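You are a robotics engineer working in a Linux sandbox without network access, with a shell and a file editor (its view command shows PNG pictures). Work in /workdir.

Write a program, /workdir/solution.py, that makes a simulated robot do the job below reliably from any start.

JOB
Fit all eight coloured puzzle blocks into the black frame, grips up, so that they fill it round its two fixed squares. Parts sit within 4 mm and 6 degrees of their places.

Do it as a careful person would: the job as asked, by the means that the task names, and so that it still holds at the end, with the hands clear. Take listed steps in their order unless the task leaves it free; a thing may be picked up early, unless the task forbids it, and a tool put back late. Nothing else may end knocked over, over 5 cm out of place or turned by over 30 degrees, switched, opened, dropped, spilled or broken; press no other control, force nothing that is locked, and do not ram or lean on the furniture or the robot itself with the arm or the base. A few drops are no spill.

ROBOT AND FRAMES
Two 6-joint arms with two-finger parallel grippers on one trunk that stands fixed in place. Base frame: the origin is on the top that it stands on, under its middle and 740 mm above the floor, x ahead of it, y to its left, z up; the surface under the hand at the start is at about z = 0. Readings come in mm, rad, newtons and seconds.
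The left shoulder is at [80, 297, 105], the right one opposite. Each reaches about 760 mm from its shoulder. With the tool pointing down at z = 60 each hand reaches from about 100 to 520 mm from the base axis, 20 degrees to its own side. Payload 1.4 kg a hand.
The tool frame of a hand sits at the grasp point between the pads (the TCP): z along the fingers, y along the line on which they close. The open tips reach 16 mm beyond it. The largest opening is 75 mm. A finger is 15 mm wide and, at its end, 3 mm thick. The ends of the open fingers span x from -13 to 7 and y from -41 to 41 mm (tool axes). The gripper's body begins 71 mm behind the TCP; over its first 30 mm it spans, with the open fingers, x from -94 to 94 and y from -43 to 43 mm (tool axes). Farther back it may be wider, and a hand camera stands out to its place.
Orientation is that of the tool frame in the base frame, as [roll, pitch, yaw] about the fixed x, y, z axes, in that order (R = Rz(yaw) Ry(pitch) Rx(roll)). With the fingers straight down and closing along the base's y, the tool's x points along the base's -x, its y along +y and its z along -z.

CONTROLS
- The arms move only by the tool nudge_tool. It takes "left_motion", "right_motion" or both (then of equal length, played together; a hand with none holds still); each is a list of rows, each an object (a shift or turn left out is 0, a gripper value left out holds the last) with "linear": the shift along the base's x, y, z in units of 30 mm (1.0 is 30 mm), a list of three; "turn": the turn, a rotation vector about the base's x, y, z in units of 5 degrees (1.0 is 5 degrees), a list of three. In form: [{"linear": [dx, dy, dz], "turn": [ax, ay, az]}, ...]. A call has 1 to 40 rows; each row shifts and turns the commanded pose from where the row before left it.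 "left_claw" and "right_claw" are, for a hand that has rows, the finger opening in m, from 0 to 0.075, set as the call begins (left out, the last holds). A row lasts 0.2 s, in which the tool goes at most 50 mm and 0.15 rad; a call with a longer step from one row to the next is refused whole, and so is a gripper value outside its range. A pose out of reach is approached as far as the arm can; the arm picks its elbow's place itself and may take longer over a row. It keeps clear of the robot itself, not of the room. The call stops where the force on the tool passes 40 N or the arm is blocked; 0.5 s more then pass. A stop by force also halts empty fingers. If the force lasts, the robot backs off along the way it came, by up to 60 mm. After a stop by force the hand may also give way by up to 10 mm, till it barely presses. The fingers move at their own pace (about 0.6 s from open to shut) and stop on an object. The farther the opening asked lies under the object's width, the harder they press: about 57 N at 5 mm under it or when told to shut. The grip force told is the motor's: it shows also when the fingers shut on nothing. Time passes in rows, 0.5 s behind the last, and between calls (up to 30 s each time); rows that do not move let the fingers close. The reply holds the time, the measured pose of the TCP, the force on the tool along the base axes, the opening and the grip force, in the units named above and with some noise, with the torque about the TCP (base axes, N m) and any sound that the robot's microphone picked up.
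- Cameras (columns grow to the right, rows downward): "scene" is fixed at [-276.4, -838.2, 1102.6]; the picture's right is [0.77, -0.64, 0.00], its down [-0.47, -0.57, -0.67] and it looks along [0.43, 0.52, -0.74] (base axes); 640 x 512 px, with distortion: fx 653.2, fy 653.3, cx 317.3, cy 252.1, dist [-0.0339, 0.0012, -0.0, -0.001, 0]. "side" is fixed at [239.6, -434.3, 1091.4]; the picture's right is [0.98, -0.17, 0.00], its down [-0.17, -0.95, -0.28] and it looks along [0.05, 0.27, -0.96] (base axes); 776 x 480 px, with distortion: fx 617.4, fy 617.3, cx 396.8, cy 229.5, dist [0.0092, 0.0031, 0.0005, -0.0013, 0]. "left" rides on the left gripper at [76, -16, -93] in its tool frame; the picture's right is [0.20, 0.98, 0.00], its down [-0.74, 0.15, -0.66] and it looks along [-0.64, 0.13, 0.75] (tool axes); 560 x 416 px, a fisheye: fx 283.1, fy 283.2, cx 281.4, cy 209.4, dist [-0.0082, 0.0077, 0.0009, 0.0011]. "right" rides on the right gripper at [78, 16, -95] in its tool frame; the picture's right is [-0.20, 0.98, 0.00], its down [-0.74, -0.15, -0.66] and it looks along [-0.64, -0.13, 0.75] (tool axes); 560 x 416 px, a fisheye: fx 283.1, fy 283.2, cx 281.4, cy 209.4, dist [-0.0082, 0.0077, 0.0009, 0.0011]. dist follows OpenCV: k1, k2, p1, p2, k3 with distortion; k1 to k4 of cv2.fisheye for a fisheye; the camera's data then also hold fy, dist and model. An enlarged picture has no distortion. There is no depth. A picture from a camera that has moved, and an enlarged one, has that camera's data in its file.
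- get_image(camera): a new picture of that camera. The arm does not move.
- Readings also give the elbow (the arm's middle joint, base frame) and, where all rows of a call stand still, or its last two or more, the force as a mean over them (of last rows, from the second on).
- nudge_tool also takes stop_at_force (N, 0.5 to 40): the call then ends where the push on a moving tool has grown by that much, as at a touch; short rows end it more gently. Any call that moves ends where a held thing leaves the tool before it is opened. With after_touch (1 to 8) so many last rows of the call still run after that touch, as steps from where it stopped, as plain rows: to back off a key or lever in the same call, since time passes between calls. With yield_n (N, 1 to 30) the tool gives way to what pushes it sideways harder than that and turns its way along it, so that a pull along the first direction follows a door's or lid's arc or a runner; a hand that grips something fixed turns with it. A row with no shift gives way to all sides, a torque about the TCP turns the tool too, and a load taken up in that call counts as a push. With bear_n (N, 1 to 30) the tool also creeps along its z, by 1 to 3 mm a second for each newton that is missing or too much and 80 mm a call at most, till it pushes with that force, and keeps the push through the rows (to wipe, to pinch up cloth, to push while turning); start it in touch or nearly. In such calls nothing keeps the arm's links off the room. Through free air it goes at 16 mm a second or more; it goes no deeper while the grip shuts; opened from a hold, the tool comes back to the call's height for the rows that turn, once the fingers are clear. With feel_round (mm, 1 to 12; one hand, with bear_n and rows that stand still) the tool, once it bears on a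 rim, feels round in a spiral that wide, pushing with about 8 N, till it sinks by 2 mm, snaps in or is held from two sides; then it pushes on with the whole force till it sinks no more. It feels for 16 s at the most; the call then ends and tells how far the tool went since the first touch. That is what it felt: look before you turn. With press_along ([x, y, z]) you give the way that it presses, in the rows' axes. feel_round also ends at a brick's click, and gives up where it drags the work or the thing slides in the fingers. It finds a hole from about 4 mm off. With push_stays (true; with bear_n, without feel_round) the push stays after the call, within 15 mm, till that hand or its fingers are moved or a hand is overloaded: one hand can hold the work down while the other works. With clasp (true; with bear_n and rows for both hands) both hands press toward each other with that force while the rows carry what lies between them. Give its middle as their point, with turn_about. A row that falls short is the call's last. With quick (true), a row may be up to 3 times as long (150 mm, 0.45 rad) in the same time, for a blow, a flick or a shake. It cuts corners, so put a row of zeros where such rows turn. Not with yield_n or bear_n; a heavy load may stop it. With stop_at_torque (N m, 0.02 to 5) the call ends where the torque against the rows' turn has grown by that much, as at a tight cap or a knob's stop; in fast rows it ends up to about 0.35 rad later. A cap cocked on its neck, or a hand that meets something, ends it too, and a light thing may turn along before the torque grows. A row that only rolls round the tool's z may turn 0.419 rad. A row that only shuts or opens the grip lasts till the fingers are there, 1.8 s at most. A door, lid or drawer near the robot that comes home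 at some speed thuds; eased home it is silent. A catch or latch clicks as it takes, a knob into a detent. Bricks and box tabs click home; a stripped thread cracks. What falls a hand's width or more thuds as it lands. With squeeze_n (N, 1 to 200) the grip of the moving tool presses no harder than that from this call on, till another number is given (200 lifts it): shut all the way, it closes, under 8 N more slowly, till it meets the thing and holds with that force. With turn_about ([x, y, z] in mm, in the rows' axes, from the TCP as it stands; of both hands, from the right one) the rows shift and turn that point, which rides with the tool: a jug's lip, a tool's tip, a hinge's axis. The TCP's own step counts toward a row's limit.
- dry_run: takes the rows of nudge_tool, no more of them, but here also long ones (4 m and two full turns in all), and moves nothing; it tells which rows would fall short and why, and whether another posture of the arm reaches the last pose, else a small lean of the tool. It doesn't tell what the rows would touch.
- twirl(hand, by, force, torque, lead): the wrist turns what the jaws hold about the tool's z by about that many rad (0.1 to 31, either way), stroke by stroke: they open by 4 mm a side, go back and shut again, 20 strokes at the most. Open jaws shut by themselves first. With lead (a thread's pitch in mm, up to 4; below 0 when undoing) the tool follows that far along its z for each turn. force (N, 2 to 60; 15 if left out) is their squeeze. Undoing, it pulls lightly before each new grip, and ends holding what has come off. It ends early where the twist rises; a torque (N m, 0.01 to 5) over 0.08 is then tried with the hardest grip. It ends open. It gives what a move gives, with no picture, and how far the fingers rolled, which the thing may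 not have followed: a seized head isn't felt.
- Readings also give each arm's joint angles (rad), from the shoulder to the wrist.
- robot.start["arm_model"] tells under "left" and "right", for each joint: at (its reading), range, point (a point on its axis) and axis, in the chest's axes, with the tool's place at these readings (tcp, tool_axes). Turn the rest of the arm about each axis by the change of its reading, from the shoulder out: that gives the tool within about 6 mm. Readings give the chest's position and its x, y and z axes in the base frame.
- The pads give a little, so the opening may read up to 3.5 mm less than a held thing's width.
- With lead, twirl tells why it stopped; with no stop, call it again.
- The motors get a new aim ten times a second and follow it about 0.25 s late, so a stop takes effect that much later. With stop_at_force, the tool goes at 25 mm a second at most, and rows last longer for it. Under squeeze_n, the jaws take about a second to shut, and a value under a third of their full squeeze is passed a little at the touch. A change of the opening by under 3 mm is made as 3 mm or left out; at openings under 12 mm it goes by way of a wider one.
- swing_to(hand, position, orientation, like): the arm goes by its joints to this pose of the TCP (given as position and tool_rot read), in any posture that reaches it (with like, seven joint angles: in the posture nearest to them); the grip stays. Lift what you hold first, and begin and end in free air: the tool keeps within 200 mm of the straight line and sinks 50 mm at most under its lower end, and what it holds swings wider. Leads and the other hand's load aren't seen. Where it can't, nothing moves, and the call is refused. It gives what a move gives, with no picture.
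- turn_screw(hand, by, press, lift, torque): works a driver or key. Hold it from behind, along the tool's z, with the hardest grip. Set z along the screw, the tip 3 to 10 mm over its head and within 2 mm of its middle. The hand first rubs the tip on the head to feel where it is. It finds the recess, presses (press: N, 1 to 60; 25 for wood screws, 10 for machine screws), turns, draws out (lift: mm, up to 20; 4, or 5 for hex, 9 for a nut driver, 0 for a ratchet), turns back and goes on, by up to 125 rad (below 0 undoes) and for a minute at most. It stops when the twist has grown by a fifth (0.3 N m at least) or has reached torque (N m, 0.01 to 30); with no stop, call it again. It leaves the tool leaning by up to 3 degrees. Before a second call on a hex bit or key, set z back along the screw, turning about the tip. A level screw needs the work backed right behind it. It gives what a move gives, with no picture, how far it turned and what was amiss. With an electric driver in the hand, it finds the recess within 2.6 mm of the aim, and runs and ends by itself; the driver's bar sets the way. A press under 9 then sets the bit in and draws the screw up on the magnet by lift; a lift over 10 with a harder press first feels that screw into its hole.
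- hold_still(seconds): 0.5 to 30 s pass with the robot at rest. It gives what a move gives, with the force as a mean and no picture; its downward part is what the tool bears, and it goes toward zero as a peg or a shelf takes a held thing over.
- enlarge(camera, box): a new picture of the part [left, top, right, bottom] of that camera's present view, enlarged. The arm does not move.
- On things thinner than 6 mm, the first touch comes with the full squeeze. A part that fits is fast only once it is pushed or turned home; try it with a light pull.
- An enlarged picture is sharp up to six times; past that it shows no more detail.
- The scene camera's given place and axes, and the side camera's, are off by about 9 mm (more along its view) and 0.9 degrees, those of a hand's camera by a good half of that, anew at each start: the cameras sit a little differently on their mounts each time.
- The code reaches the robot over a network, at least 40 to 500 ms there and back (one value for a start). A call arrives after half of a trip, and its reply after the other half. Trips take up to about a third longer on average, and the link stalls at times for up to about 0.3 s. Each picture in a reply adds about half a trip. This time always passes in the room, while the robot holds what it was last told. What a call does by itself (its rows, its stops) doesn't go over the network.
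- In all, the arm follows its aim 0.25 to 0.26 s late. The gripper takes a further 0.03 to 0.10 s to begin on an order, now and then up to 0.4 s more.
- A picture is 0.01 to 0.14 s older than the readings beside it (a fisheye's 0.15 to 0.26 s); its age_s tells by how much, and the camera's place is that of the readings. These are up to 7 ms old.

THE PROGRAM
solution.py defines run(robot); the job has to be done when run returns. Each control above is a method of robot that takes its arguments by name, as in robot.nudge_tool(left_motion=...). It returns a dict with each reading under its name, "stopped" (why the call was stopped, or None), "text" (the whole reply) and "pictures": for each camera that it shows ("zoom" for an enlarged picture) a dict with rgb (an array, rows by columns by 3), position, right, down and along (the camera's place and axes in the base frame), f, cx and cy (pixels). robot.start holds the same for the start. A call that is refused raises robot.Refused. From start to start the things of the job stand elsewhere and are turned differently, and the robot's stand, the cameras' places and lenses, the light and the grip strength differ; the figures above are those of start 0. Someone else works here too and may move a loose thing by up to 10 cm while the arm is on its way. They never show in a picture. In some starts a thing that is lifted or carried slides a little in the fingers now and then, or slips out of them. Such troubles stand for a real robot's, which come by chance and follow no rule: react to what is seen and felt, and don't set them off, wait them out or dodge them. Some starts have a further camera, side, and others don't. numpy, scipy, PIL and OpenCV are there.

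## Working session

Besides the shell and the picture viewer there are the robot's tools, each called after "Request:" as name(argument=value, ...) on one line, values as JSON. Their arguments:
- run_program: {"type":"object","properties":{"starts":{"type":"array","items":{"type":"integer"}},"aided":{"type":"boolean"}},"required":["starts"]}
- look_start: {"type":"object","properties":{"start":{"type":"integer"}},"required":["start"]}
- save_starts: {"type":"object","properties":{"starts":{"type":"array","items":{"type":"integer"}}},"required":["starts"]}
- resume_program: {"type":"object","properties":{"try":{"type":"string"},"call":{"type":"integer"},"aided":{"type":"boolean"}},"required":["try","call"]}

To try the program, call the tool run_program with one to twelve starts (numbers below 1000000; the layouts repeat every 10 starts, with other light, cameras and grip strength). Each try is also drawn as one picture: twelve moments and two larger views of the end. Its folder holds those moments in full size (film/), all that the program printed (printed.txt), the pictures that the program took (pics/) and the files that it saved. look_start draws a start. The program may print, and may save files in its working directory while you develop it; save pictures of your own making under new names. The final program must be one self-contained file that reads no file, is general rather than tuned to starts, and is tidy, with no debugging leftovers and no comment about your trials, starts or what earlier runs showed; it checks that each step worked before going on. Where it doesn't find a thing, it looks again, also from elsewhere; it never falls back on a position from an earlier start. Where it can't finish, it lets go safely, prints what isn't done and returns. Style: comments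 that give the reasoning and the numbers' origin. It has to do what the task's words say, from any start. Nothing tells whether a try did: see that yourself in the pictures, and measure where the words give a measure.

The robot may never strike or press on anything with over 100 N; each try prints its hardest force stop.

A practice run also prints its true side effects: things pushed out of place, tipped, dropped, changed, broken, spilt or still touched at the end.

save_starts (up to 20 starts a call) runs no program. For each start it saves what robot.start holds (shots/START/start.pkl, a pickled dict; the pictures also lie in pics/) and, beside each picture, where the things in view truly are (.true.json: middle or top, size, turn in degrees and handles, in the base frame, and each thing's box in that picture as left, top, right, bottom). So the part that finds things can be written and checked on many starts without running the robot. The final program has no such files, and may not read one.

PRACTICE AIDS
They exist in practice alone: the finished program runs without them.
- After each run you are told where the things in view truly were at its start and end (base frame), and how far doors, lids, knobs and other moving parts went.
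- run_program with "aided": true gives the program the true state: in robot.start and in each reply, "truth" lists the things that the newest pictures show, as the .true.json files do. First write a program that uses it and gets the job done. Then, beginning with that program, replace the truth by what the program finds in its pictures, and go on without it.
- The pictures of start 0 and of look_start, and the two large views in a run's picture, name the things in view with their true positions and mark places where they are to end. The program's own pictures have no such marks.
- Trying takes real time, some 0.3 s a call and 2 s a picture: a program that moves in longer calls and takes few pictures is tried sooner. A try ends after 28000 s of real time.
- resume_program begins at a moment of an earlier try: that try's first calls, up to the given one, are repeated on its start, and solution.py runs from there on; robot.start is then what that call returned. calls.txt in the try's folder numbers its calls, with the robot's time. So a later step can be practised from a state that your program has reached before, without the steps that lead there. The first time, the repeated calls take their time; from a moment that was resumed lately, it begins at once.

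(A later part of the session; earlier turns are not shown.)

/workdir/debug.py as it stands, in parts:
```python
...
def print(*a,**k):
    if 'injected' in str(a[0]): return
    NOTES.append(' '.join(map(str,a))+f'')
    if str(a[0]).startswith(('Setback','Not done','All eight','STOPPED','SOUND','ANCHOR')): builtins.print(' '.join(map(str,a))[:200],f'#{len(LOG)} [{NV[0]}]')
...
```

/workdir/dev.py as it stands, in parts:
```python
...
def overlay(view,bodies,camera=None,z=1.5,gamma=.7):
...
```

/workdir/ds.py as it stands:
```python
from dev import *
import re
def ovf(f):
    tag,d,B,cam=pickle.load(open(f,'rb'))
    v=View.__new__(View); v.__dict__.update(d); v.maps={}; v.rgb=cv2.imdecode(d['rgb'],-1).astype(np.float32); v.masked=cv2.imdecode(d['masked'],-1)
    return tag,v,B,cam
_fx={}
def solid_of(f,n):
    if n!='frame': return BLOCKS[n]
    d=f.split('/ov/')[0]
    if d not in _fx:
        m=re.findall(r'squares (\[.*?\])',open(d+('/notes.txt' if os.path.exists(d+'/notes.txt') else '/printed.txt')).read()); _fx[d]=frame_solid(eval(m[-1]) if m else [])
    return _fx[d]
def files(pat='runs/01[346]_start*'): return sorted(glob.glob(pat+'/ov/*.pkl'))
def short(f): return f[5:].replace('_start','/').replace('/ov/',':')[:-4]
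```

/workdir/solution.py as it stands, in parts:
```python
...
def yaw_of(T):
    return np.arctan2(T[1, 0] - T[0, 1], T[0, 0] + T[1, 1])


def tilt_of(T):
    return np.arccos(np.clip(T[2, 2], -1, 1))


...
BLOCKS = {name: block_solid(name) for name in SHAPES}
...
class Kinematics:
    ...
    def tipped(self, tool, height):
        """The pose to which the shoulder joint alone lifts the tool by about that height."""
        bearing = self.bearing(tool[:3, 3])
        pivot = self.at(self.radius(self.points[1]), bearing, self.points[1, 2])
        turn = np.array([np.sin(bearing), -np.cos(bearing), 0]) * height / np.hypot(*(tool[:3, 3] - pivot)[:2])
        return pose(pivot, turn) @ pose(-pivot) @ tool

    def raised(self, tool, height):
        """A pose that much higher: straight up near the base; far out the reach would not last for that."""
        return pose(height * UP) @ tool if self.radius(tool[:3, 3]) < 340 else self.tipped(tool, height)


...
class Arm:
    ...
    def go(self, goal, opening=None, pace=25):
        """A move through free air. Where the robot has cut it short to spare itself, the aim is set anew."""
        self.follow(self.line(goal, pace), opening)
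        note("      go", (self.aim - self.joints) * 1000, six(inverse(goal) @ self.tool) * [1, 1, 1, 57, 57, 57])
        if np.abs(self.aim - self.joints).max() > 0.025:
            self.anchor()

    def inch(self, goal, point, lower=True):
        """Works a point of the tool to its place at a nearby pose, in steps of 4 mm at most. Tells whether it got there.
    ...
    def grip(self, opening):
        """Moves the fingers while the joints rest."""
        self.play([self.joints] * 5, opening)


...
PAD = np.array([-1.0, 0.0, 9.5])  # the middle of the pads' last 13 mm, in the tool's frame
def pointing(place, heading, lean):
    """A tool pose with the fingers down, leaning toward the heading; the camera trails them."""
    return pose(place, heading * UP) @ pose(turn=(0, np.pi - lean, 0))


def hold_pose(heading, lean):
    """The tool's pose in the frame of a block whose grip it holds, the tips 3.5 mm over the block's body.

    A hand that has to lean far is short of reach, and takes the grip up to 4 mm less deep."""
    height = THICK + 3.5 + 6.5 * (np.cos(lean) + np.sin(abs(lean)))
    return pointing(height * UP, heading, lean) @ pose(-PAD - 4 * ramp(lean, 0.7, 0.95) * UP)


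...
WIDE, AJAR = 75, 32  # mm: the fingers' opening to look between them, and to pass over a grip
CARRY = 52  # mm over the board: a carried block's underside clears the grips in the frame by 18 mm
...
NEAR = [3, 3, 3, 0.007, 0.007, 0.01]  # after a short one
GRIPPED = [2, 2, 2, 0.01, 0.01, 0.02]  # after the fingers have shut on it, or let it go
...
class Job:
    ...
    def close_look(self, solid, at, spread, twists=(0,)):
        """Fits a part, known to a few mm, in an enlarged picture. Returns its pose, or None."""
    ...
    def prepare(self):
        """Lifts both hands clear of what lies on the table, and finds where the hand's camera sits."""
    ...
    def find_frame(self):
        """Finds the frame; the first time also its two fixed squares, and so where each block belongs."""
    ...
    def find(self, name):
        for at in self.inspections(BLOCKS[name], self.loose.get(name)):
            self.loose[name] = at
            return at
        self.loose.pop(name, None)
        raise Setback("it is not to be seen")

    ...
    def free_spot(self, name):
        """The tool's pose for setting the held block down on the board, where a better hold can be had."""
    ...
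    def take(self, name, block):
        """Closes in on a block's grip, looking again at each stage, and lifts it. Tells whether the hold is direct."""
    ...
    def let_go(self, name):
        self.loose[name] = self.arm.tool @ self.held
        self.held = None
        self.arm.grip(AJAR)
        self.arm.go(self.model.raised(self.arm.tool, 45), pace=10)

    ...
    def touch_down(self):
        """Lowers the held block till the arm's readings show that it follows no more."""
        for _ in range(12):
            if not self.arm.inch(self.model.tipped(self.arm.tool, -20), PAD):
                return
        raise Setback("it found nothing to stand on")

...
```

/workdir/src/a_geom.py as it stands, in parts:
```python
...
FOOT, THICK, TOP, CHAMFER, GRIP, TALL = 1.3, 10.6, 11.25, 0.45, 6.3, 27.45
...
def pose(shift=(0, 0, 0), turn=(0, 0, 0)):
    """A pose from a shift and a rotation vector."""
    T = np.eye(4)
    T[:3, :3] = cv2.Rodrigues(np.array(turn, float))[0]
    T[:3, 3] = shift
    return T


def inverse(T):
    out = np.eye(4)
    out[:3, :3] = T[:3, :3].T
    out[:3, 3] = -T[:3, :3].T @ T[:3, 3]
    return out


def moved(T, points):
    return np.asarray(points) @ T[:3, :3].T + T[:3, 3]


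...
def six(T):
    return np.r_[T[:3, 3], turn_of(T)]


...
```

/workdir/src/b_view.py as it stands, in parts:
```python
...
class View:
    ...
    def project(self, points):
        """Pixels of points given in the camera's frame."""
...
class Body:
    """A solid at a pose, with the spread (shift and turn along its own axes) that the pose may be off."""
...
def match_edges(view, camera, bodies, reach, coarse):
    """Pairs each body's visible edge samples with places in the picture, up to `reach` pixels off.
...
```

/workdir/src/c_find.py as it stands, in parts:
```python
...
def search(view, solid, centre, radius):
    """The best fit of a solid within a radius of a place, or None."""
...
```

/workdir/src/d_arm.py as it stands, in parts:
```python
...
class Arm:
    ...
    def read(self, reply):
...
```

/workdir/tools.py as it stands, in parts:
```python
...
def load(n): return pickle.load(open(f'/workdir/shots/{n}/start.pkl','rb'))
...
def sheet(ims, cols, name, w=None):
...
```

View /workdir/view/a.png

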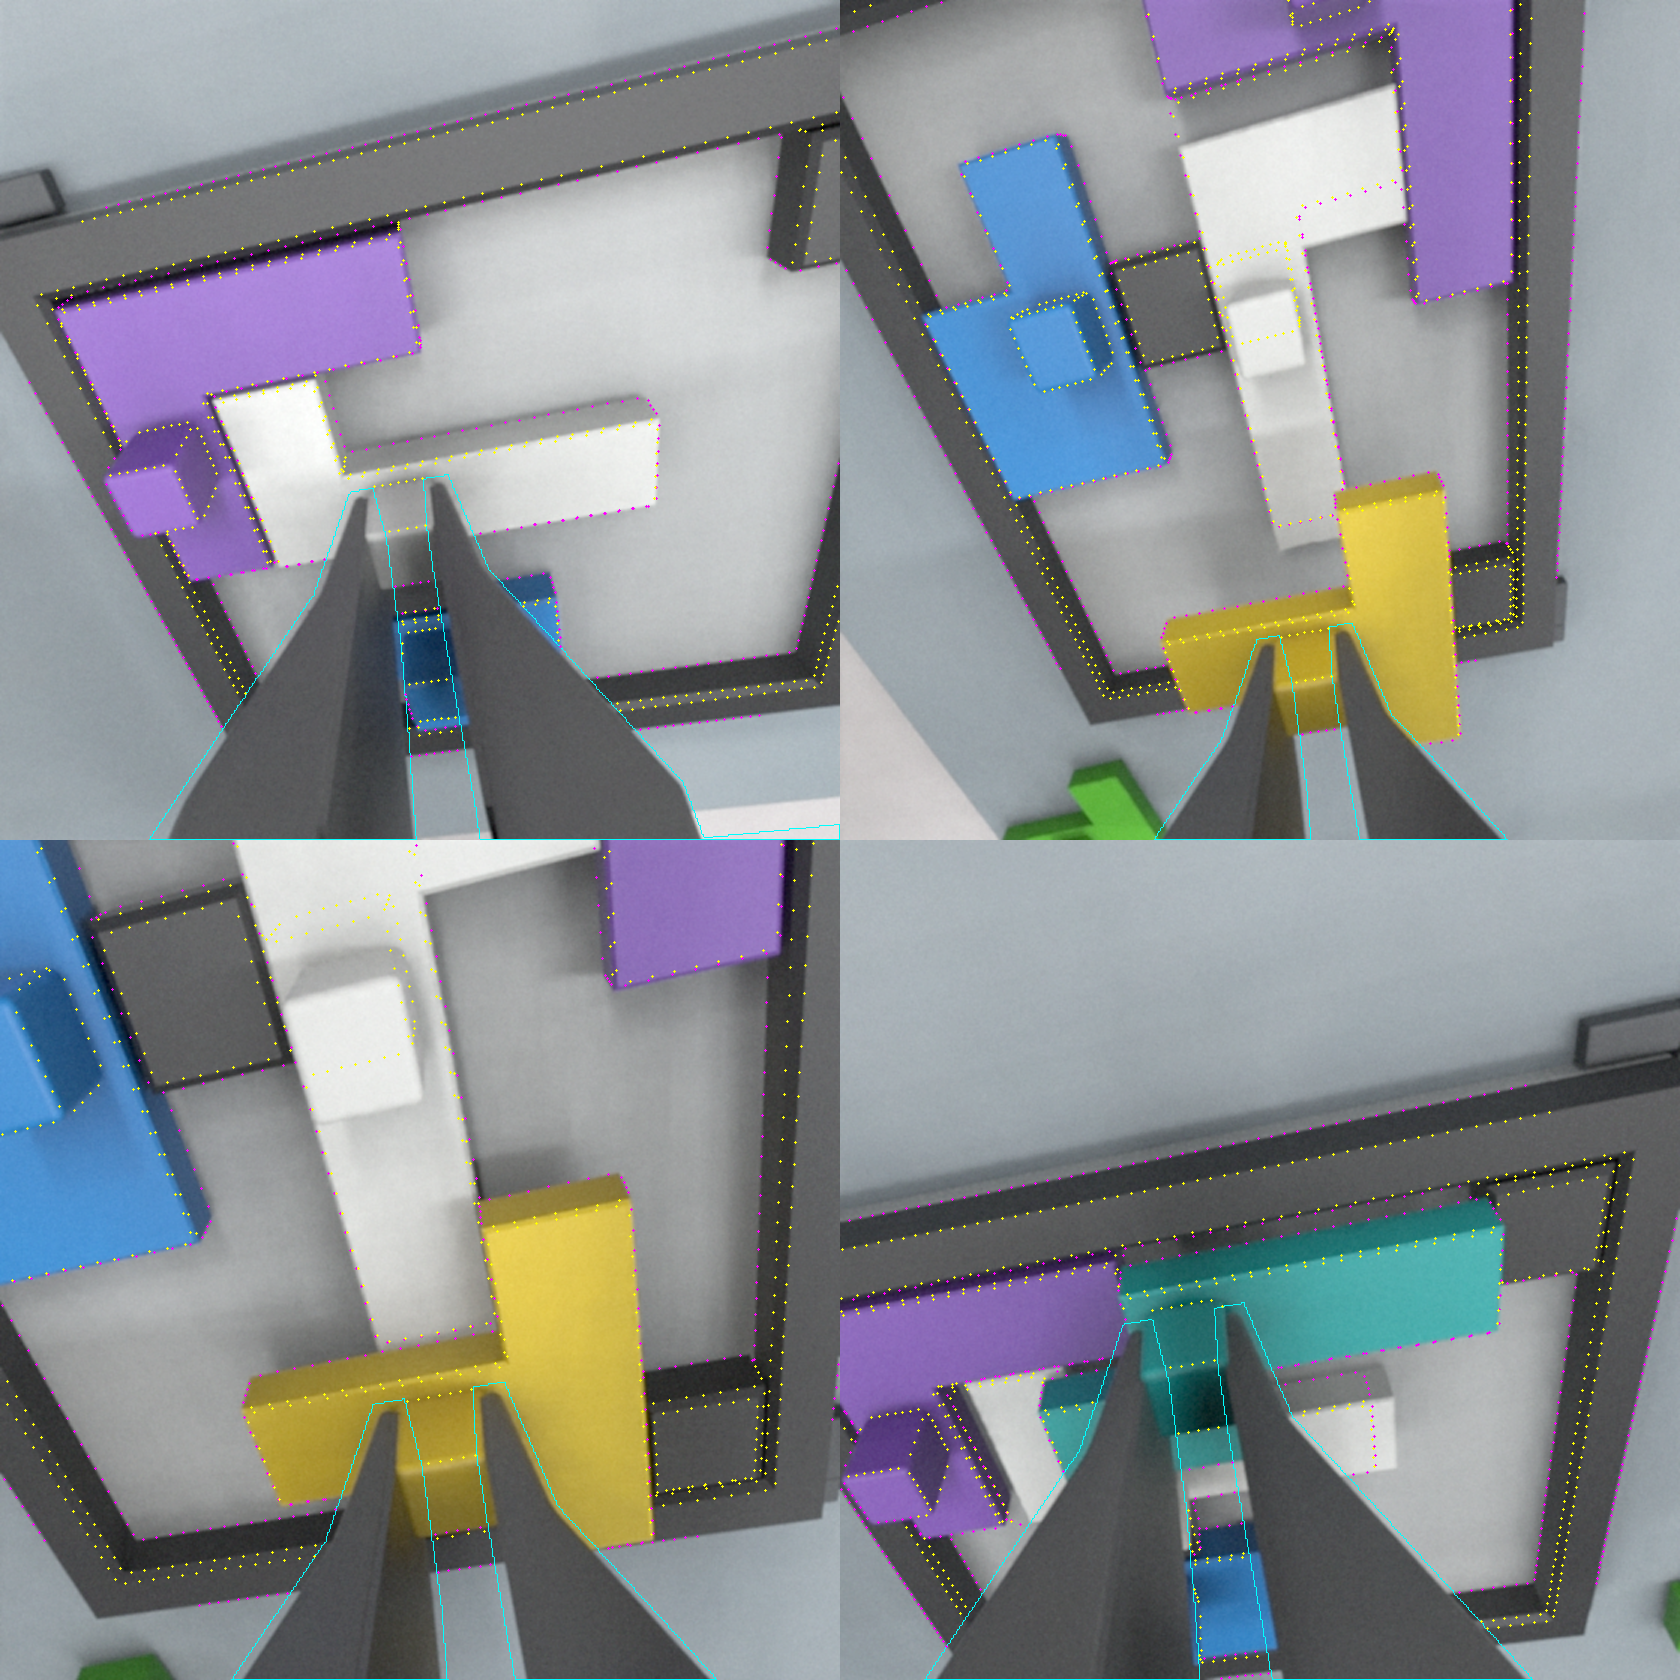

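```bash
cd /workdir && sed -n 254,272p runs/018_start23/notes.txt | cut -c1-170; cat t23.py; python3 - <<'E'
from ds import *
L=pickle.load(open('runs/018_start23/log.pkl','rb'))
for i in range(222,231):
    n,kw,r=L[i]
    print(i+1,n,len(kw.get('right_motion',[])),kw.get('right_claw'),r.get('right_position'),r.get('right_tool_rot'),r.get('right_force'),r.get('right_grip_width'))
ims=[]
for k in (61,62):
    f=f'runs/018_start23/ov/{k:03d}.pkl'
    tag,v,B,cam=ovf(f)
    ims.append(overlay(v,[Body(solid_of(f,n),at) for n,at,*_ in B],cam,1.4))
sheet(ims,2,'view/a.png')
E
```

```text
gate [ 0.   17.59  0.    0.68  0.62  1.96] white [ 0.46 -1.33 -0.1 ] z 12.63 tilt 1.46 target [ 0.1  -0.39  0.38] 0.34 #216
      inch [ 0.   21.7   0.   -2.06 -0.   -0.  ] [ 4.4  12.24 12.8  12.2   9.6  11.6 ] #216
      inch [ 0.    7.94  0.   -1.76 -0.   -0.  ] [ 4.4  14.99 12.8  13.24  9.6  11.6 ] #217
      inch [ 0.   -0.    0.   -0.   -1.94 -0.  ] [ 4.4  14.13 12.8  14.73  9.6  11.6 ] #218
      inch [ 0.   -0.    0.   -1.58 -0.   -0.  ] [ 4.4  14.13 12.8  14.73 11.94 11.6 ] #219
      inch [ 0.   -0.    0.   -0.   -3.28 -4.04] [ 4.4  14.13 12.8  15.66 11.94 11.6 ] #220
      inch [ 0. -0.  0. -0. -0. -0.] [ 4.4  14.13 12.8  15.66 15.86 15.43] #221
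entered white [-0.32  0.24 -0.11] z 7.59 tilt 0.35 target [ 0.1  -0.39  0.38] 0.34 #221
      inch [  0.    34.9    0.   -13.78  -0.    -0.  ] [ 4.4  12.26 12.8  12.07  9.6  11.6 ] #221
      inch [  0.    25.43   0.   -12.24   0.    -0.  ] [ 4.4  20.12 12.8  17.76  9.6  11.6 ] #222
      inch [ 0.    8.55  0.   -5.11  0.   -0.  ] [ 4.4  17.74 12.8  19.61  9.6  11.6 ] #223
      inch [ 0.    4.95  0.   -3.4   0.   -0.  ] [ 4.4  26.05 12.8  21.51  9.6  11.6 ] #224
      inch [ 0.    4.47  0.   -3.2   1.87 -0.  ] [ 4.4  27.32 12.8  27.09  9.6  11.6 ] #225
   [61] sight fra 0.93/438 pur 0.82/117 blu 0.88/43 whi 0.91/137
floor white [ 0.57 -0.08 -0.19] z 0.36 tilt 0.82 target [ 0.09 -0.38  0.39] 0.35 #227
      go [ 2.54 -8.02 -3.92  3.04 -1.06  1.61] [ 0.14 -1.02  2.8   0.23  0.46  0.06] #229
   [62] sight fra 0.89/473 pur 0.88/95 blu 0.96/73 whi 0.63/130
seat white 0.63 0.00 0.00 | pur [-0.12 -0.71  0.24] blu [ 0.02 -0.62  0.6 ] whi [ 0.6  -0.52  0.3 ] #230
      go [ 0.4   0.13 -5.81  0.16  2.68 -5.37] [ 1.43  0.55  1.17 -0.15  0.31  0.33] #231
import sys,pickle,glob
from dev import *
run=int(sys.argv[1]); st=sys.argv[2]; a,b=int(sys.argv[3]),int(sys.argv[4])
L=pickle.load(open(glob.glob(f'runs/{run:03d}_start{st}/log.pkl')[0],'rb'))
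S=load(int(st)%10); M=Kinematics(S,'right')
cmd=None
def toolof(r):
    T=pose(r['right_position']); T[:3,:3]=Rotation.from_euler('xyz',r['right_tool_rot']).as_matrix(); return T
cmd=toolof(S); q=np.array(S['right_joint angles'])[M.used]; t0=0
for i,(n,kw,r) in enumerate(L,1):
    if n=='swing_to':
        cmd=pose(kw['position']); cmd[:3,:3]=Rotation.from_euler('xyz',kw['orientation']).as_matrix()
    if n=='nudge_tool':
        for row in kw['right_motion']:
            c=cmd.copy(); c[:3,:3]=pose(turn=np.radians(5)*np.array(row['turn']))[:3,:3]@cmd[:3,:3]; c[:3,3]+=30*np.array(row['linear']); cmd=c
    if 'right_position' not in r: continue
    T=toolof(r); q=M.solve(T,np.array(r['right_joint angles'])[M.used])[0]
    if a<=i<=b and n in('nudge_tool','swing_to'):
        aim,miss=M.solve(cmd,q)
        print(i,n[:5],len(kw.get('right_motion',[])),'dt %.1f'%(r['t']-t0),'q',q,'aim',aim,'F',np.array(r['right_force']).round(0),'pos',T[:3,3].round(1))
    t0=r['t']
223 nudge_tool 7 None [291.2, -201.7, 42.8] [3.138, -0.014, 3.13] [0.4, 0.0, -0.5] 11.9
224 nudge_tool 7 None [291.3, -201.6, 41.9] [3.138, -0.014, 3.13] [0.4, 0.1, 1.7] 11.9
225 nudge_tool 6 None [291.3, -201.4, 41.8] [3.138, -0.016, 3.13] [1.0, -1.0, 2.8] 11.9
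226 nudge_tool 6 None [291.2, -201.3, 41.7] [3.137, -0.016, 3.13] [0.5, -0.8, 3.4] 11.9
227 enlarge 0 None None None None None
228 nudge_tool 5 0.032 [290.8, -201.4, 41.9] [3.136, -0.018, 3.129] [0.1, -0.4, -0.1] 31.9
229 nudge_tool 12 None [290.6, -202.4, 84.1] [3.14, -0.026, 3.128] [0.0, 0.2, -0.1] 31.9
230 enlarge 0 None None None None None
231 nudge_tool 14 0.075 [280.5, -61.6, 148.6] [3.138, 0.169, -2.325] [-0.2, -0.1, -0.4] 75.0
```

View /workdir/view/a.png

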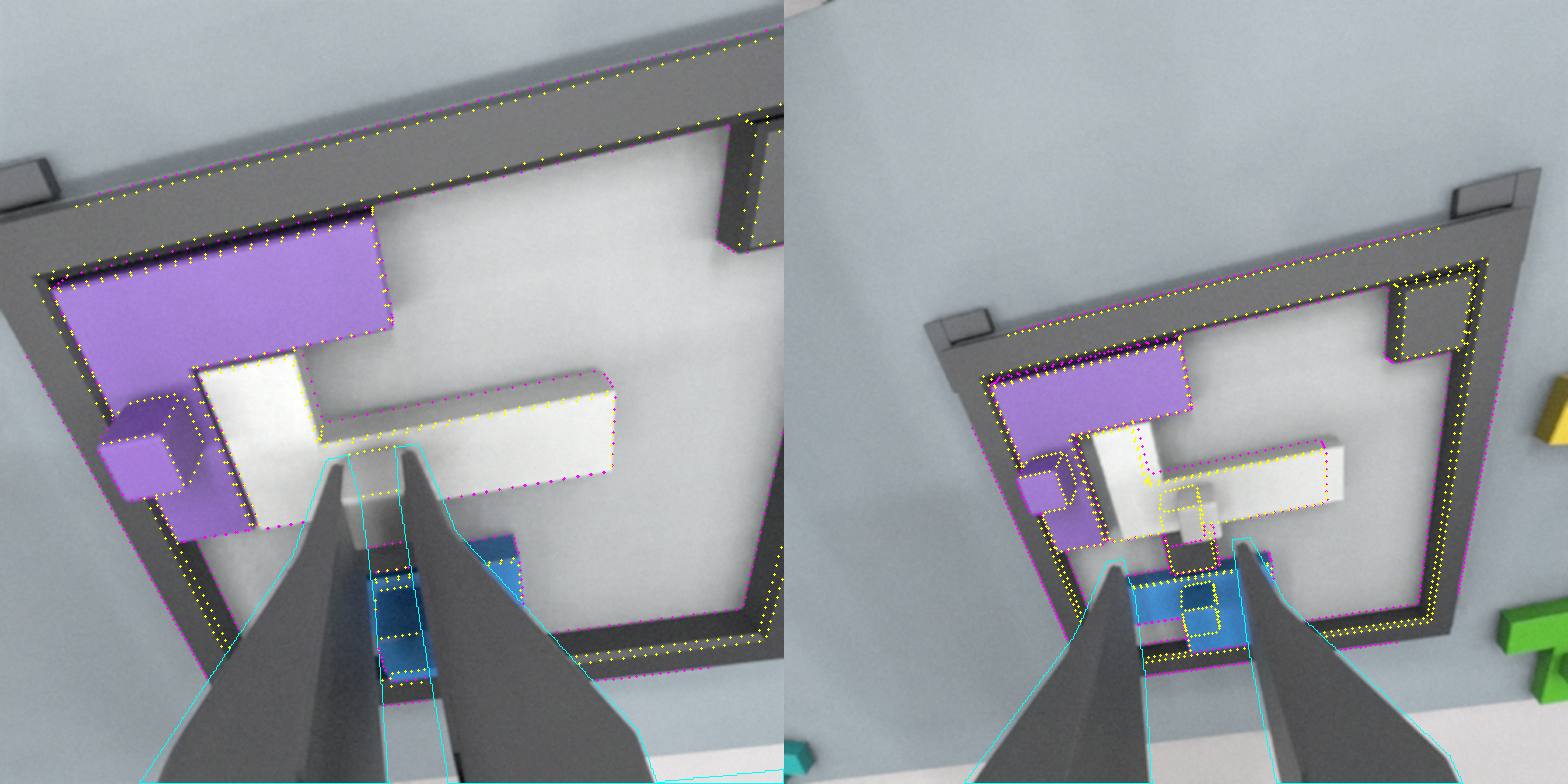

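```bash
cd /workdir && cat > t29.py <<'E'
from ds import *
import sys
def toolof(r):
    T=pose(r['right_position']); T[:3,:3]=Rotation.from_euler('xyz',r['right_tool_rot']).as_matrix(); return T
for d in sorted(glob.glob(sys.argv[1])):
    L=pickle.load(open(d+'/log.pkl','rb')); N=open(d+'/notes.txt').read().splitlines()
    out=[]
    for i,l in enumerate(N):
        if l.startswith('floor') and float(l.split(' z ')[1].split()[0])<2.5:
            k=int(re.search(r'\[(\d+)\]',N[i-1]).group(1)); c=int(l.split('#')[-1]); name=l.split()[1]
            r=[x[2] for x in L[:c] if 'right_position' in x[2]][-1]
            tag,dd,B,cam=pickle.load(open(f'{d}/ov/{k:03d}.pkl','rb')); at=[b[1] for b in B if b[3]][0]
            H=inverse(at)@cam@inverse(dd['pose'])@toolof(r)
            tips=moved(H,[[x,y,16] for x in(-5.5,5.5) for y in(-8,8)])[:,2]-TOP
            tag,dd,B2,cam2=pickle.load(open(f'{d}/ov/{k+1:03d}.pkl','rb')); b2=[b for b in B2 if b[0]==name][0]
            sh=six(inverse(at)@b2[1])
            out.append(f"{name[:3]} tip {tips.min():.1f} F{r['right_force'][2]:.0f} mv {np.hypot(*sh[:2]):.1f} s{b2[5]/b2[4]:.2f}")
    print(d[5:],' | '.join(out))
E
python3 t29.py 'runs/01[78]_*'
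```

```text
Traceback (most recent call last):
  File "/workdir/t29.py", line 10, in <module>
    k=int(re.search(r'\[(\d+)\]',N[i-1]).group(1)); c=int(l.split('#')[-1]); name=l.split()[1]
          ^^^^^^^^^^^^^^^^^^^^^^^^^^^^^^^^^^^^
AttributeError: 'NoneType' object has no attribute 'group'
```

```bash
cd /workdir && sed -i "s/k=int(re.search(r'\\\\\[(\\\\d+)\\\\\]',N\[i-1\]).group(1))/k=[int(m.group(1)) for x in N[:i] for m in [re.match(r' *\\\\[(\\\\d+)\\\\] sight',x)] if m][-1]/" t29.py && grep -n "k=" t29.py && python3 t29.py 'runs/01[78]_*'
```

```text
10:            k=[int(m.group(1)) for x in N[:i] for m in [re.match(r' *\[(\d+)\] sight',x)] if m][-1]; c=int(l.split('#')[-1]); name=l.split()[1]
017_start11 pur tip 2.9 F1 mv 0.7 s0.96 | ora tip 3.2 F0 mv 0.1 s0.98 | blu tip 2.4 F1 mv 0.4 s0.99 | red tip 2.8 F2 mv 0.2 s0.95 | whi tip 1.6 F0 mv 0.2 s0.80 | gre tip 3.3 F2 mv 423.5 s0.64 | yel tip 2.4 F2 mv 0.1 s0.97 | tea tip 3.0 F2 mv 0.1 s0.93
017_start12 pur tip 2.6 F2 mv 0.3 s0.95 | tea tip 2.3 F2 mv 0.1 s0.97 | ora tip 3.2 F2 mv 0.1 s0.96 | red tip 2.1 F2 mv 0.2 s0.99 | gre tip 1.9 F-0 mv 0.2 s0.99 | whi tip 1.6 F2 mv 0.4 s0.92 | yel tip 0.3 F2 mv 0.2 s0.91 | blu tip 3.8 F4 mv 496.2 s0.55
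017_start13 pur tip 2.7 F4 mv 0.1 s0.83 | blu tip 2.8 F1 mv 0.2 s0.97 | whi tip 3.4 F1 mv 0.2 s0.91 | yel tip 3.0 F-0 mv 0.1 s1.00 | tea tip 2.6 F3 mv 338.4 s0.55 | gre tip 1.0 F3 mv 0.1 s0.96 | ora tip 2.8 F4 mv 0.2 s0.99 | red tip 1.9 F3 mv 0.2 s0.96
017_start17 whi tip 2.4 F2 mv 0.2 s0.96 | pur tip 2.2 F2 mv 0.1 s0.91 | ora tip 2.2 F1 mv 0.3 s1.00 | gre tip 1.0 F2 mv 0.1 s0.98 | red tip 3.0 F3 mv 0.1 s0.98 | blu tip 2.5 F1 mv 0.3 s0.83 | yel tip 1.7 F3 mv 0.2 s0.98 | tea tip 3.1 F3 mv 0.3 s1.00
017_start2 pur tip 2.5 F2 mv 0.9 s0.98 | tea tip 1.9 F1 mv 0.1 s0.99 | ora tip 3.1 F2 mv 0.1 s1.00 | red tip 2.4 F2 mv 0.1 s0.98 | gre tip 2.1 F3 mv 0.1 s0.98 | whi tip 3.0 F2 mv 0.4 s0.99 | yel tip 2.6 F3 mv 0.3 s0.90 | blu tip 3.3 F1 mv 496.9 s0.59
017_start28 pur tip 3.4 F1 mv 0.4 s0.93 | blu tip 2.8 F2 mv 0.2 s0.94 | ora tip 3.3 F-0 mv 0.1 s0.99 | tea tip 1.7 F2 mv 0.1 s0.98 | red tip 3.0 F3 mv 0.4 s0.99 | gre tip 2.2 F1 mv 0.0 s1.00 | yel tip 2.0 F1 mv 0.0 s0.90 | whi tip 2.6 F1 mv 1.6 s0.91
017_start5 pur tip 2.4 F2 mv 0.1 s0.96 | ora tip 1.0 F2 mv 0.3 s0.96 | red tip 1.9 F2 mv 0.2 s0.98 | gre tip 1.7 F2 mv 0.1 s0.87 | blu tip 2.1 F3 mv 2.1 s0.98 | yel tip 2.6 F3 mv 0.9 s0.96 | whi tip 1.9 F3 mv 0.1 s0.81 | tea tip 3.1 F2 mv 0.2 s0.90
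017_start9 tea tip 3.4 F2 mv 0.2 s0.99 | ora tip 3.2 F2 mv 0.1 s0.99 | red tip 1.6 F1 mv 0.1 s0.99 | pur tip 2.5 F2 mv 0.2 s0.99 | gre tip 2.1 F2 mv 0.4 s0.98 | yel tip 3.4 F1 mv 0.1 s1.00 | whi tip 0.5 F2 mv 0.4 s1.00 | blu tip 2.2 F1 mv 2.0 s0.98
018_start21 pur tip 2.3 F2 mv 0.6 s0.99 | ora tip 1.8 F2 mv 0.0 s0.99 | blu tip 2.4 F2 mv 0.1 s0.97 | red tip 3.2 F1 mv 0.1 s0.98 | whi tip 2.3 F2 mv 0.3 s0.93 | gre tip 2.4 F3 mv 0.1 s0.96 | yel tip 2.4 F1 mv 0.1 s0.94 | tea tip 2.5 F2 mv 0.1 s0.98
018_start23 pur tip 2.0 F3 mv 0.1 s0.98 | blu tip 3.4 F2 mv 0.1 s0.97 | whi tip 2.5 F3 mv 0.1 s0.63 | gre tip 3.0 F3 mv 0.4 s0.97 | ora tip 2.2 F3 mv 0.1 s0.97 | red tip 2.4 F0 mv 0.9 s0.98 | tea tip 2.5 F4 mv 0.7 s0.91 | yel tip 1.5 F4 mv 0.1 s0.82
018_start26 ora tip 2.3 F1 mv 0.2 s1.00 | gre tip 0.6 F2 mv 0.1 s0.98 | blu tip 2.6 F1 mv 0.3 s0.99 | whi tip 3.6 F2 mv 0.1 s0.90 | yel tip 2.2 F2 mv 0.3 s0.96 | tea tip 2.2 F2 mv 0.3 s0.96 | red tip 3.3 F1 mv 0.1 s0.91 | pur tip 2.3 F1 mv 0.1 s0.97
018_start27 pur tip 3.2 F2 mv 0.2 s0.97 | ora tip 2.1 F2 mv 0.1 s0.97 | gre tip 1.8 F2 mv 0.1 s0.97 | red tip 2.7 F3 mv 0.2 s0.98 | whi tip 1.8 F1 mv 0.2 s0.80 | blu tip 1.5 F2 mv 0.8 s0.98 | yel tip 2.6 F3 mv 0.4 s0.96 | tea tip 1.6 F2 mv 0.3 s0.93
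```

```bash
cd /workdir && cat > t30.py <<'E'
from ds import *
from multiprocessing import Pool
def one(f):
    tag,d,B,cam=pickle.load(open(f,'rb'))
    if tag.startswith('inspect'): return []
    tag,v,B,cam=ovf(f); cam=v.pose if cam is None else cam
    bodies=[Body(solid_of(f,n),at) for n,at,*_ in B]; out=[]
    M=match_edges(v,cam,bodies,2,False)
    anyheld=any(b[3] for b in B)
    for b,(n,at,ex,h,s,m),(index,found,normals,weight) in zip(bodies,B,M):
        if n=='frame': continue
        miss=((found-v.project(moved(inverse(cam)@at,b.solid.points[index])))*normals).sum(1)
        ok=(abs(miss)<1)&(weight>.1); W=np.abs(b.solid.ways[index])
        se=W.sum(0); ma=ok@W
        out.append((short(f),tag,n,'held' if h else 'other' if anyheld else 'free',m/max(s,1),s,se.astype(int),ma.astype(int)))
    return out
with Pool(2) as p: R=sum(p.map(one,files('runs/01[78]_*')),[])
pickle.dump(R,open('t30.pkl','wb'))
E
python3 t30.py; python3 - <<'E'
from ds import *
R=pickle.load(open('t30.pkl','rb'))
f=lambda r:min((r[7][:2]+4)/(r[6][:2]+4))
for tag,k in (('close','free'),('sight','held'),('sight','free'),('sight','other')):
    A=np.array([(r[4],f(r)) for r in R if r[1]==tag and r[3]==k and r[5]>20 and r[4]>.5])
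    print(tag,k,len(A),np.percentile(A[:,0],[0,1,2,5,10,50]),np.percentile(A[:,1],[0,1,2,5,10,50]))
for r in R:
    if r[1]=='sight' and r[3]=='free' and (r[4]<.75 or f(r)<.62) and r[5]>20: print(r[0],r[2],round(r[4],2),round(f(r),2),r[6],r[7])
print([(r[0],r[2],round(r[4],2),round(f(r),2)) for r in R if r[3]=='held' and r[4]<.68])
E
grep -h "^floor" runs/01[78]*/notes.txt | awk '{print $(NF-1)}' | sort -n | head -12 | tr '\n' ' '
```

```text
close free 672 [0.513 0.564 0.65  0.74  0.794 0.879] [0.487 0.557 0.607 0.668 0.726 0.851]
sight held 593 [0.509 0.725 0.77  0.81  0.832 0.902] [0.4   0.607 0.67  0.75  0.78  0.872]
sight free 515 [0.594 0.67  0.707 0.786 0.829 0.932] [0.308 0.576 0.607 0.7   0.758 0.939]
sight other 1650 [0.52  0.613 0.661 0.726 0.771 0.881] [0.235 0.508 0.6   0.667 0.722 0.879]
017/11:077 purple 0.63 0.57 [50 34 16] [27 28  7]
017/11:094 white 0.72 0.72 [18 28  5] [14 19  3]
017/12:105 purple 0.74 0.78 [24 36 18] [19 27 11]
017/28:081 teal 0.73 0.63 [59 48 12] [36 44 10]
017/5:024 purple 0.71 0.6 [45 16  8] [31  8  5]
017/5:057 purple 0.69 0.56 [78 63 16] [42 54 10]
017/5:103 purple 0.83 0.59 [24 18  7] [24  9  7]
017/9:088 green 0.95 0.56 [ 5 46  2] [ 1 46  2]
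018/21:099 purple 0.74 0.67 [35 16 15] [22 15 11]
018/21:166 purple 0.7 0.65 [27  9  5] [16  8  4]
018/23:031 purple 0.71 0.67 [32 26  8] [27 16  2]
018/23:062 white 0.63 0.31 [106   9  13] [77  0  3]
018/23:159 purple 0.72 0.66 [55 40 19] [40 25 16]
018/23:159 white 0.45 0.16 [43 39 16] [33  3  5]
018/23:181 white 0.31 0.08 [38 73 16] [31  2  6]
018/23:214 purple 0.69 0.63 [15  6  3] [8 4 3]
018/23:214 blue 0.73 0.71 [20 26  0] [13 20  0]
018/23:214 white 0.48 0.12 [48 30  7] [41  0  0]
018/23:245 purple 0.67 0.56 [21 32 16] [10 28  7]
018/23:245 blue 0.85 0.59 [50 13  8] [48  6  6]
018/23:245 teal 0.63 0.5 [20 11  8] [8 7 4]
018/27:126 red 0.7 0.63 [45 34  7] [27 33  0]
018/27:137 green 0.79 0.62 [35 34 13] [20 34 10]
018/27:137 red 0.65 0.6 [23 54 17] [21 31  7]
018/27:137 white 0.59 0.59 [62 47 22] [35 29 12]
[('017/11:075', 'green', 0.6, np.float64(0.56)), ('017/12:103', 'blue', 0.59, np.float64(0.57)), ('017/13:059', 'teal', 0.51, np.float64(0.5)), ('017/2:108', 'blue', 0.61, np.float64(0.61)), ('017/9:103', 'blue', 0.33, np.float64(0.23)), ('017/9:105', 'blue', 0.53, np.float64(0.44))]
-0.08 -0.00 0.02 0.14 0.17 0.17 0.19 0.20 0.21 0.22 0.23 0.24 
```

```bash
cd /workdir && python3 -c "
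import cv2,numpy as np
fs=['runs/017_start%s/ov/%03d.jpg'%k for k in ((11,75),(12,103),(13,59),(2,108),(9,103),(9,105))]
ims=[cv2.resize(cv2.imread(f),(600,600)) for f in fs]
cv2.imwrite('view/a.png',np.vstack([np.hstack(ims[:3]),np.hstack(ims[3:])]))
"; awk '/\[101\]/,/\[109\]/' runs/017_start9/notes.txt | grep -v "inch\|  go" | cut -c1-150
```

```text
   [101] sight fra 0.96/97 tea 1.00/20 ora 0.74/91 red 1.00/15 pur 0.61/46 gre 0.77/106 yel 1.00/39 whi 0.91/118 blu 0.86/107
gate [ 0.   16.83  0.    2.06  5.23  1.13] blue [-1.84 -1.25 -0.09] z 15.16 tilt 1.59 target [-0.13 -0.2  -0.51] 0.39 #452
   [102] sight fra 0.93/101 tea 0.69/16 ora 0.79/75 red 0.95/19 pur 0.61/49 gre 0.84/116 yel 0.92/37 whi 0.88/126 blu 0.86/118
gate [ 0.   17.03  0.    0.89  1.04  3.23] blue [-1.13 -1.31  0.16] z 15.23 tilt 1.73 target [-0.13 -0.18 -0.69] 0.33 #455
entered blue [-0.14 -0.16  0.13] z 7.34 tilt 0.75 target [-0.13 -0.18 -0.69] 0.33 #463
   [103] sight fra 0.93/116 tea 0.70/10 ora 0.76/105 red 0.86/14 pur 0.68/44 gre 0.78/114 yel 0.95/41 whi 0.89/114 blu 0.33/75
   [104] close blu 0.54/121
held [-0.37  1.96  2.55  0.07 -0.12  0.04] #469
floor blue [-0.02  1.95 -0.03] z 2.56 tilt 0.58 target [-0.2  -0.12 -0.51] 0.48 #469
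   [105] sight fra 0.92/116 tea 1.00/9 ora 0.77/79 red 0.93/14 pur 0.64/45 gre 0.73/90 yel 0.93/41 whi 0.84/115 blu 0.53/101
   [106] close blu 0.70/119
held [-0.25 -2.33 -2.42  0.   -0.04 -0.01] #472
gate [0.   5.29 0.   3.33 0.96 3.8 ] blue [-0.19 -0.34 -0.22] z 6.45 tilt 0.24 target [-0.21 -0.01 -0.52] 0.58 #472
   [107] sight fra 0.92/105 tea 1.00/8 ora 0.80/91 red 1.00/15 pur 0.64/45 gre 0.70/99 yel 1.00/39 whi 0.86/118 blu 0.81/93
gate [0.   6.63 0.   1.09 1.01 4.59] blue [ 0.15  0.3  -0.26] z 6.00 tilt 0.05 target [-0.25 -0.08 -0.45] 0.54 #476
entered blue [0.44 0.84 0.02] z 7.05 tilt 0.30 target [-0.25 -0.08 -0.45] 0.54 #488
   [108] sight fra 0.92/108 tea 1.00/10 ora 0.79/106 red 1.00/11 pur 0.74/46 gre 0.76/124 yel 0.98/44 whi 0.88/130 blu 0.81/72
floor blue [ 0.62 -0.02  0.05] z -0.04 tilt 0.28 target [-0.19 -0.03 -0.35] 0.64 #492
   [109] sight fra 0.90/298 tea 0.91/66 ora 0.99/84 red 0.80/82 pur 0.75/69 gre 0.93/58 yel 0.88/104 whi 0.92/78 blu 0.98/65
```

View /workdir/view/a.png

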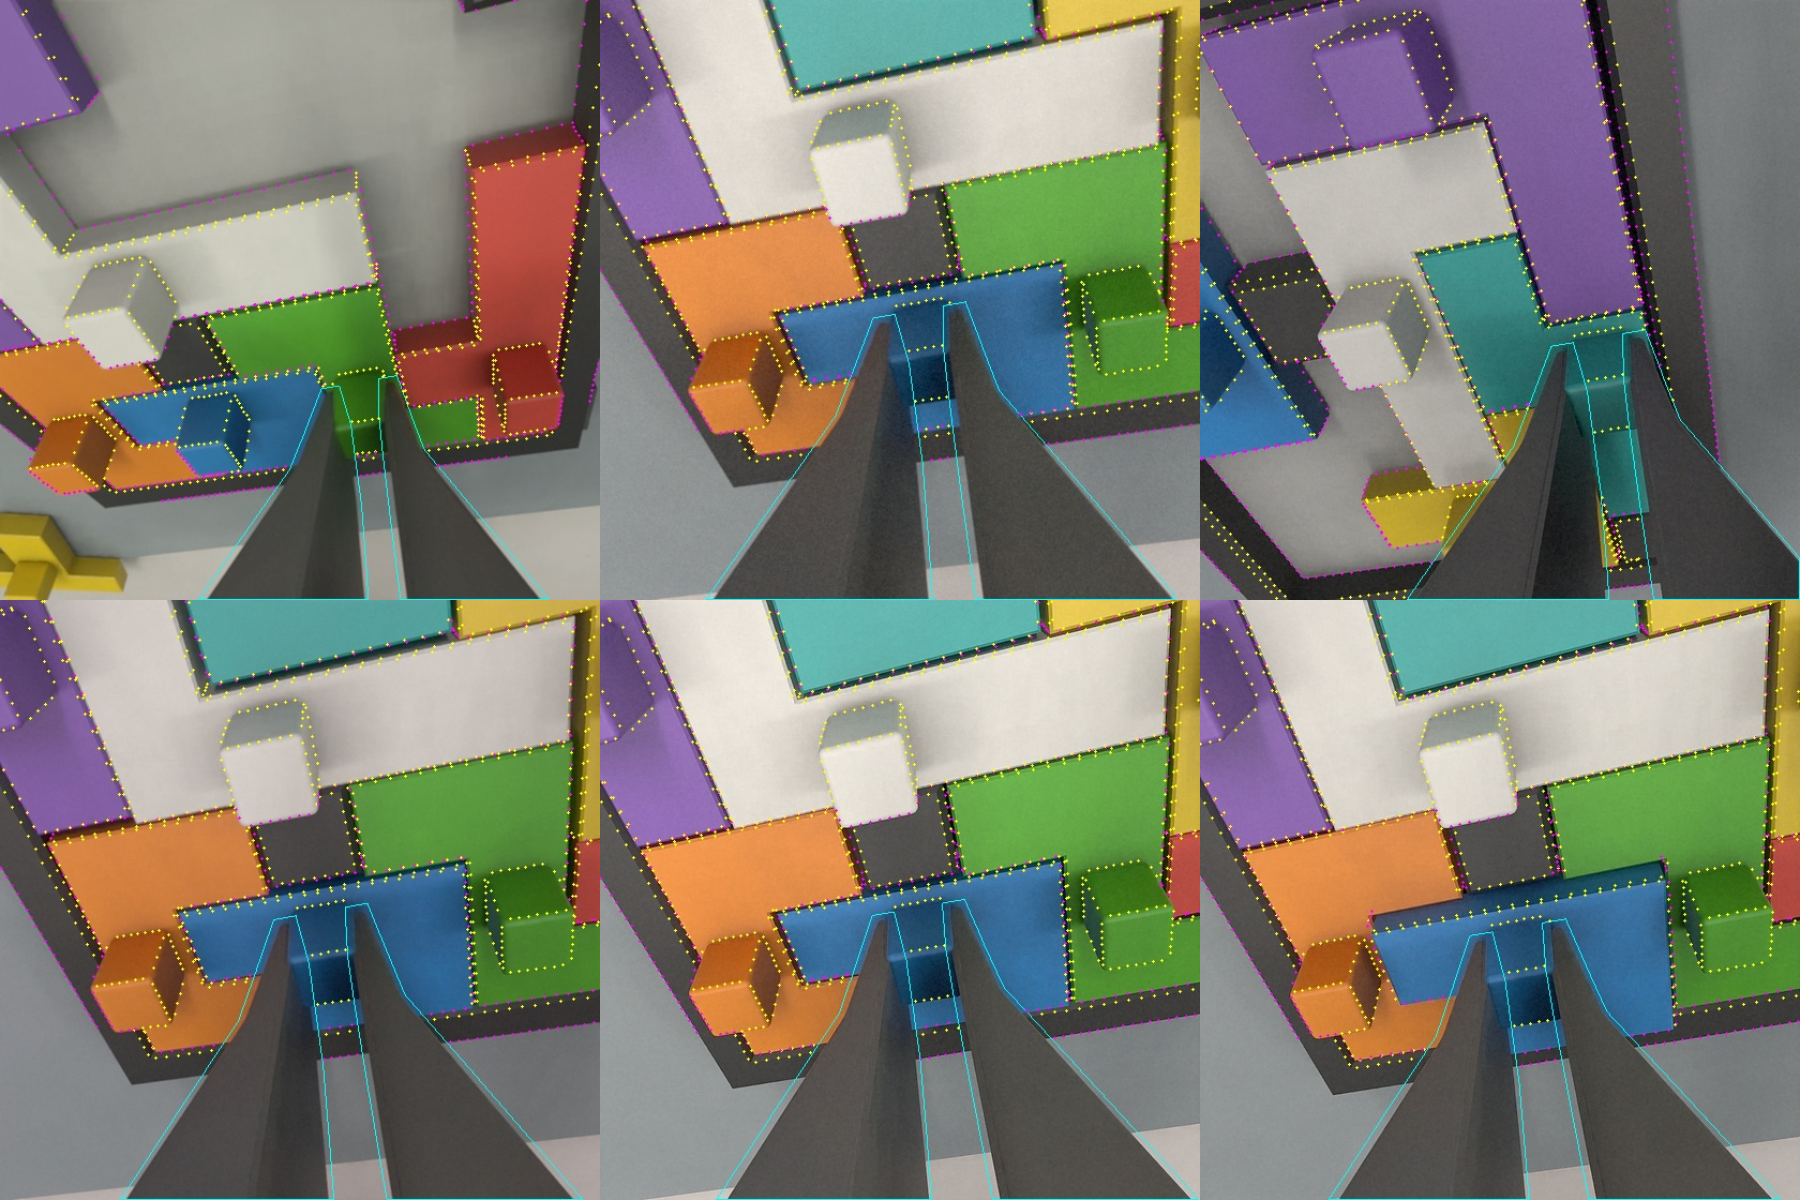

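```bash
cd /workdir && cat > exp1.py <<'E'

def work(self):
    self.prepare(); self.find_frame(); arm=self.arm
    for name in ('white','yellow'):
        block=self.find(name); self.take(name,block)
        goal=self.free_spot(name); arm.go(self.model.raised(goal,CARRY)); arm.go(self.model.tipped(goal,25),pace=8)
        for k in range(24):
            v=k%3
            self.touch_down()
            A=self.close_look(BLOCKS[name],arm.tool@self.held,GRIPPED); tA=arm.tool
            tips=moved(inverse(A)@tA,[[x,y,16] for x in(-5.5,5.5) for y in(-8,8)])[:,2].min()-TOP
            if v==1: arm.grip(11)
            if v==2: arm.grip(16)
            w=arm.opening
            arm.grip(AJAR)
            B=self.close_look(BLOCKS[name],A,NEAR)
            d=tA[:3,:3].T@(B[:3,3]-A[:3,3])
            print('REL',name,v,'tip %.1f w %.1f'%(tips,w),d.round(1),'yaw %.1f'%np.degrees(yaw_of(B@inverse(A))),'tilt %.1f'%np.degrees(tilt_of(inverse(B)@A)))
            hold=hold_pose(round(yaw_of(inverse(B)@arm.tool@pointing(0,0,0))/(np.pi/2))*np.pi/2,0)
            arm.go(self.model.raised(B@hold,7),pace=6); B=self.close_look(BLOCKS[name],B,NEAR)
            arm.inch(B@hold,PAD); self.held=inverse(arm.tool)@B; arm.grip(0)
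            arm.go(self.model.tipped(arm.tool,10),pace=6)
        self.touch_down(); self.let_go(name)
Job.work=work
E
cat src/[a-y]_*.py debug.py exp1.py > solution.py
```

```text
(no output)
```

Request:
run_program(starts=[13], aided=true)

```text
start 13: the program ran to its end; ended at 1746 s after 1006 calls; force stops 0; side effects: none; picture: runs/019_start13/film.png
truly, at the start (base frame, mm): puzzle block middle [361.0, 164.0, 20.0], turned -172.0 degrees; puzzle block middle [401.0, -45.0, 22.0], turned 95.0 degrees; puzzle block middle [258.0, -390.0, 22.0], turned 167.0 degrees; puzzle block middle [290.0, 140.0, 22.0], turned 101.0 degrees; puzzle block middle [291.0, -51.0, 22.0], turned 171.0 degrees; puzzle block middle [291.0, -489.0, 22.0], turned -120.0 degrees; puzzle block middle [156.0, -177.0, 22.0], turned -22.0 degrees; puzzle block middle [405.0, -493.0, 22.0], turned 69.0 degrees; puzzle frame middle [300.0, -185.0, 16.0], turned -90.0 degrees; puzzle board middle [300.0, -185.0, 7.0], turned -90.0 degrees; orange t-shirt middle [566.0, 181.0, 35.0], its own corners (two of the hem, then the upper outer ends) [[491.0, 191.0, 2.0], [569.0, 202.0, 2.0], [582.0, 77.0, 1.0], [510.0, 264.0, 1.0]], the middle of its top edge [653.0, 121.0, 2.0], 17% lying open; green t-shirt middle [567.0, -554.0, 38.0], its own corners (two of the hem, then the upper outer ends) [[589.0, -611.0, 2.0], [553.0, -556.0, 1.0], [585.0, -456.0, 1.0], [620.0, -536.0, 1.0]], the middle of its top edge [572.0, -526.0, 64.0], 16% lying open
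truly, at the end (base frame, mm): puzzle block middle [361.0, 165.0, 20.0], turned -173.0 degrees; puzzle block middle [401.0, -45.0, 22.0], turned 95.0 degrees; puzzle block middle [258.0, -390.0, 22.0], turned 167.0 degrees; puzzle block middle [290.0, 140.0, 22.0], turned 101.0 degrees; puzzle block middle [304.0, -47.0, 22.0], turned -136.0 degrees; puzzle block middle [300.0, -426.0, 22.0], turned -121.0 degrees; puzzle block middle [156.0, -177.0, 22.0], turned -22.0 degrees; puzzle block middle [405.0, -493.0, 22.0], turned 69.0 degrees; puzzle frame middle [300.0, -185.0, 16.0], turned -90.0 degrees; puzzle board middle [300.0, -185.0, 7.0], turned -90.0 degrees; orange t-shirt middle [566.0, 181.0, 35.0], its own corners (two of the hem, then the upper outer ends) [[491.0, 191.0, 2.0], [569.0, 202.0, 2.0], [582.0, 77.0, 1.0], [510.0, 264.0, 1.0]], the middle of its top edge [653.0, 121.0, 2.0], 17% lying open
```

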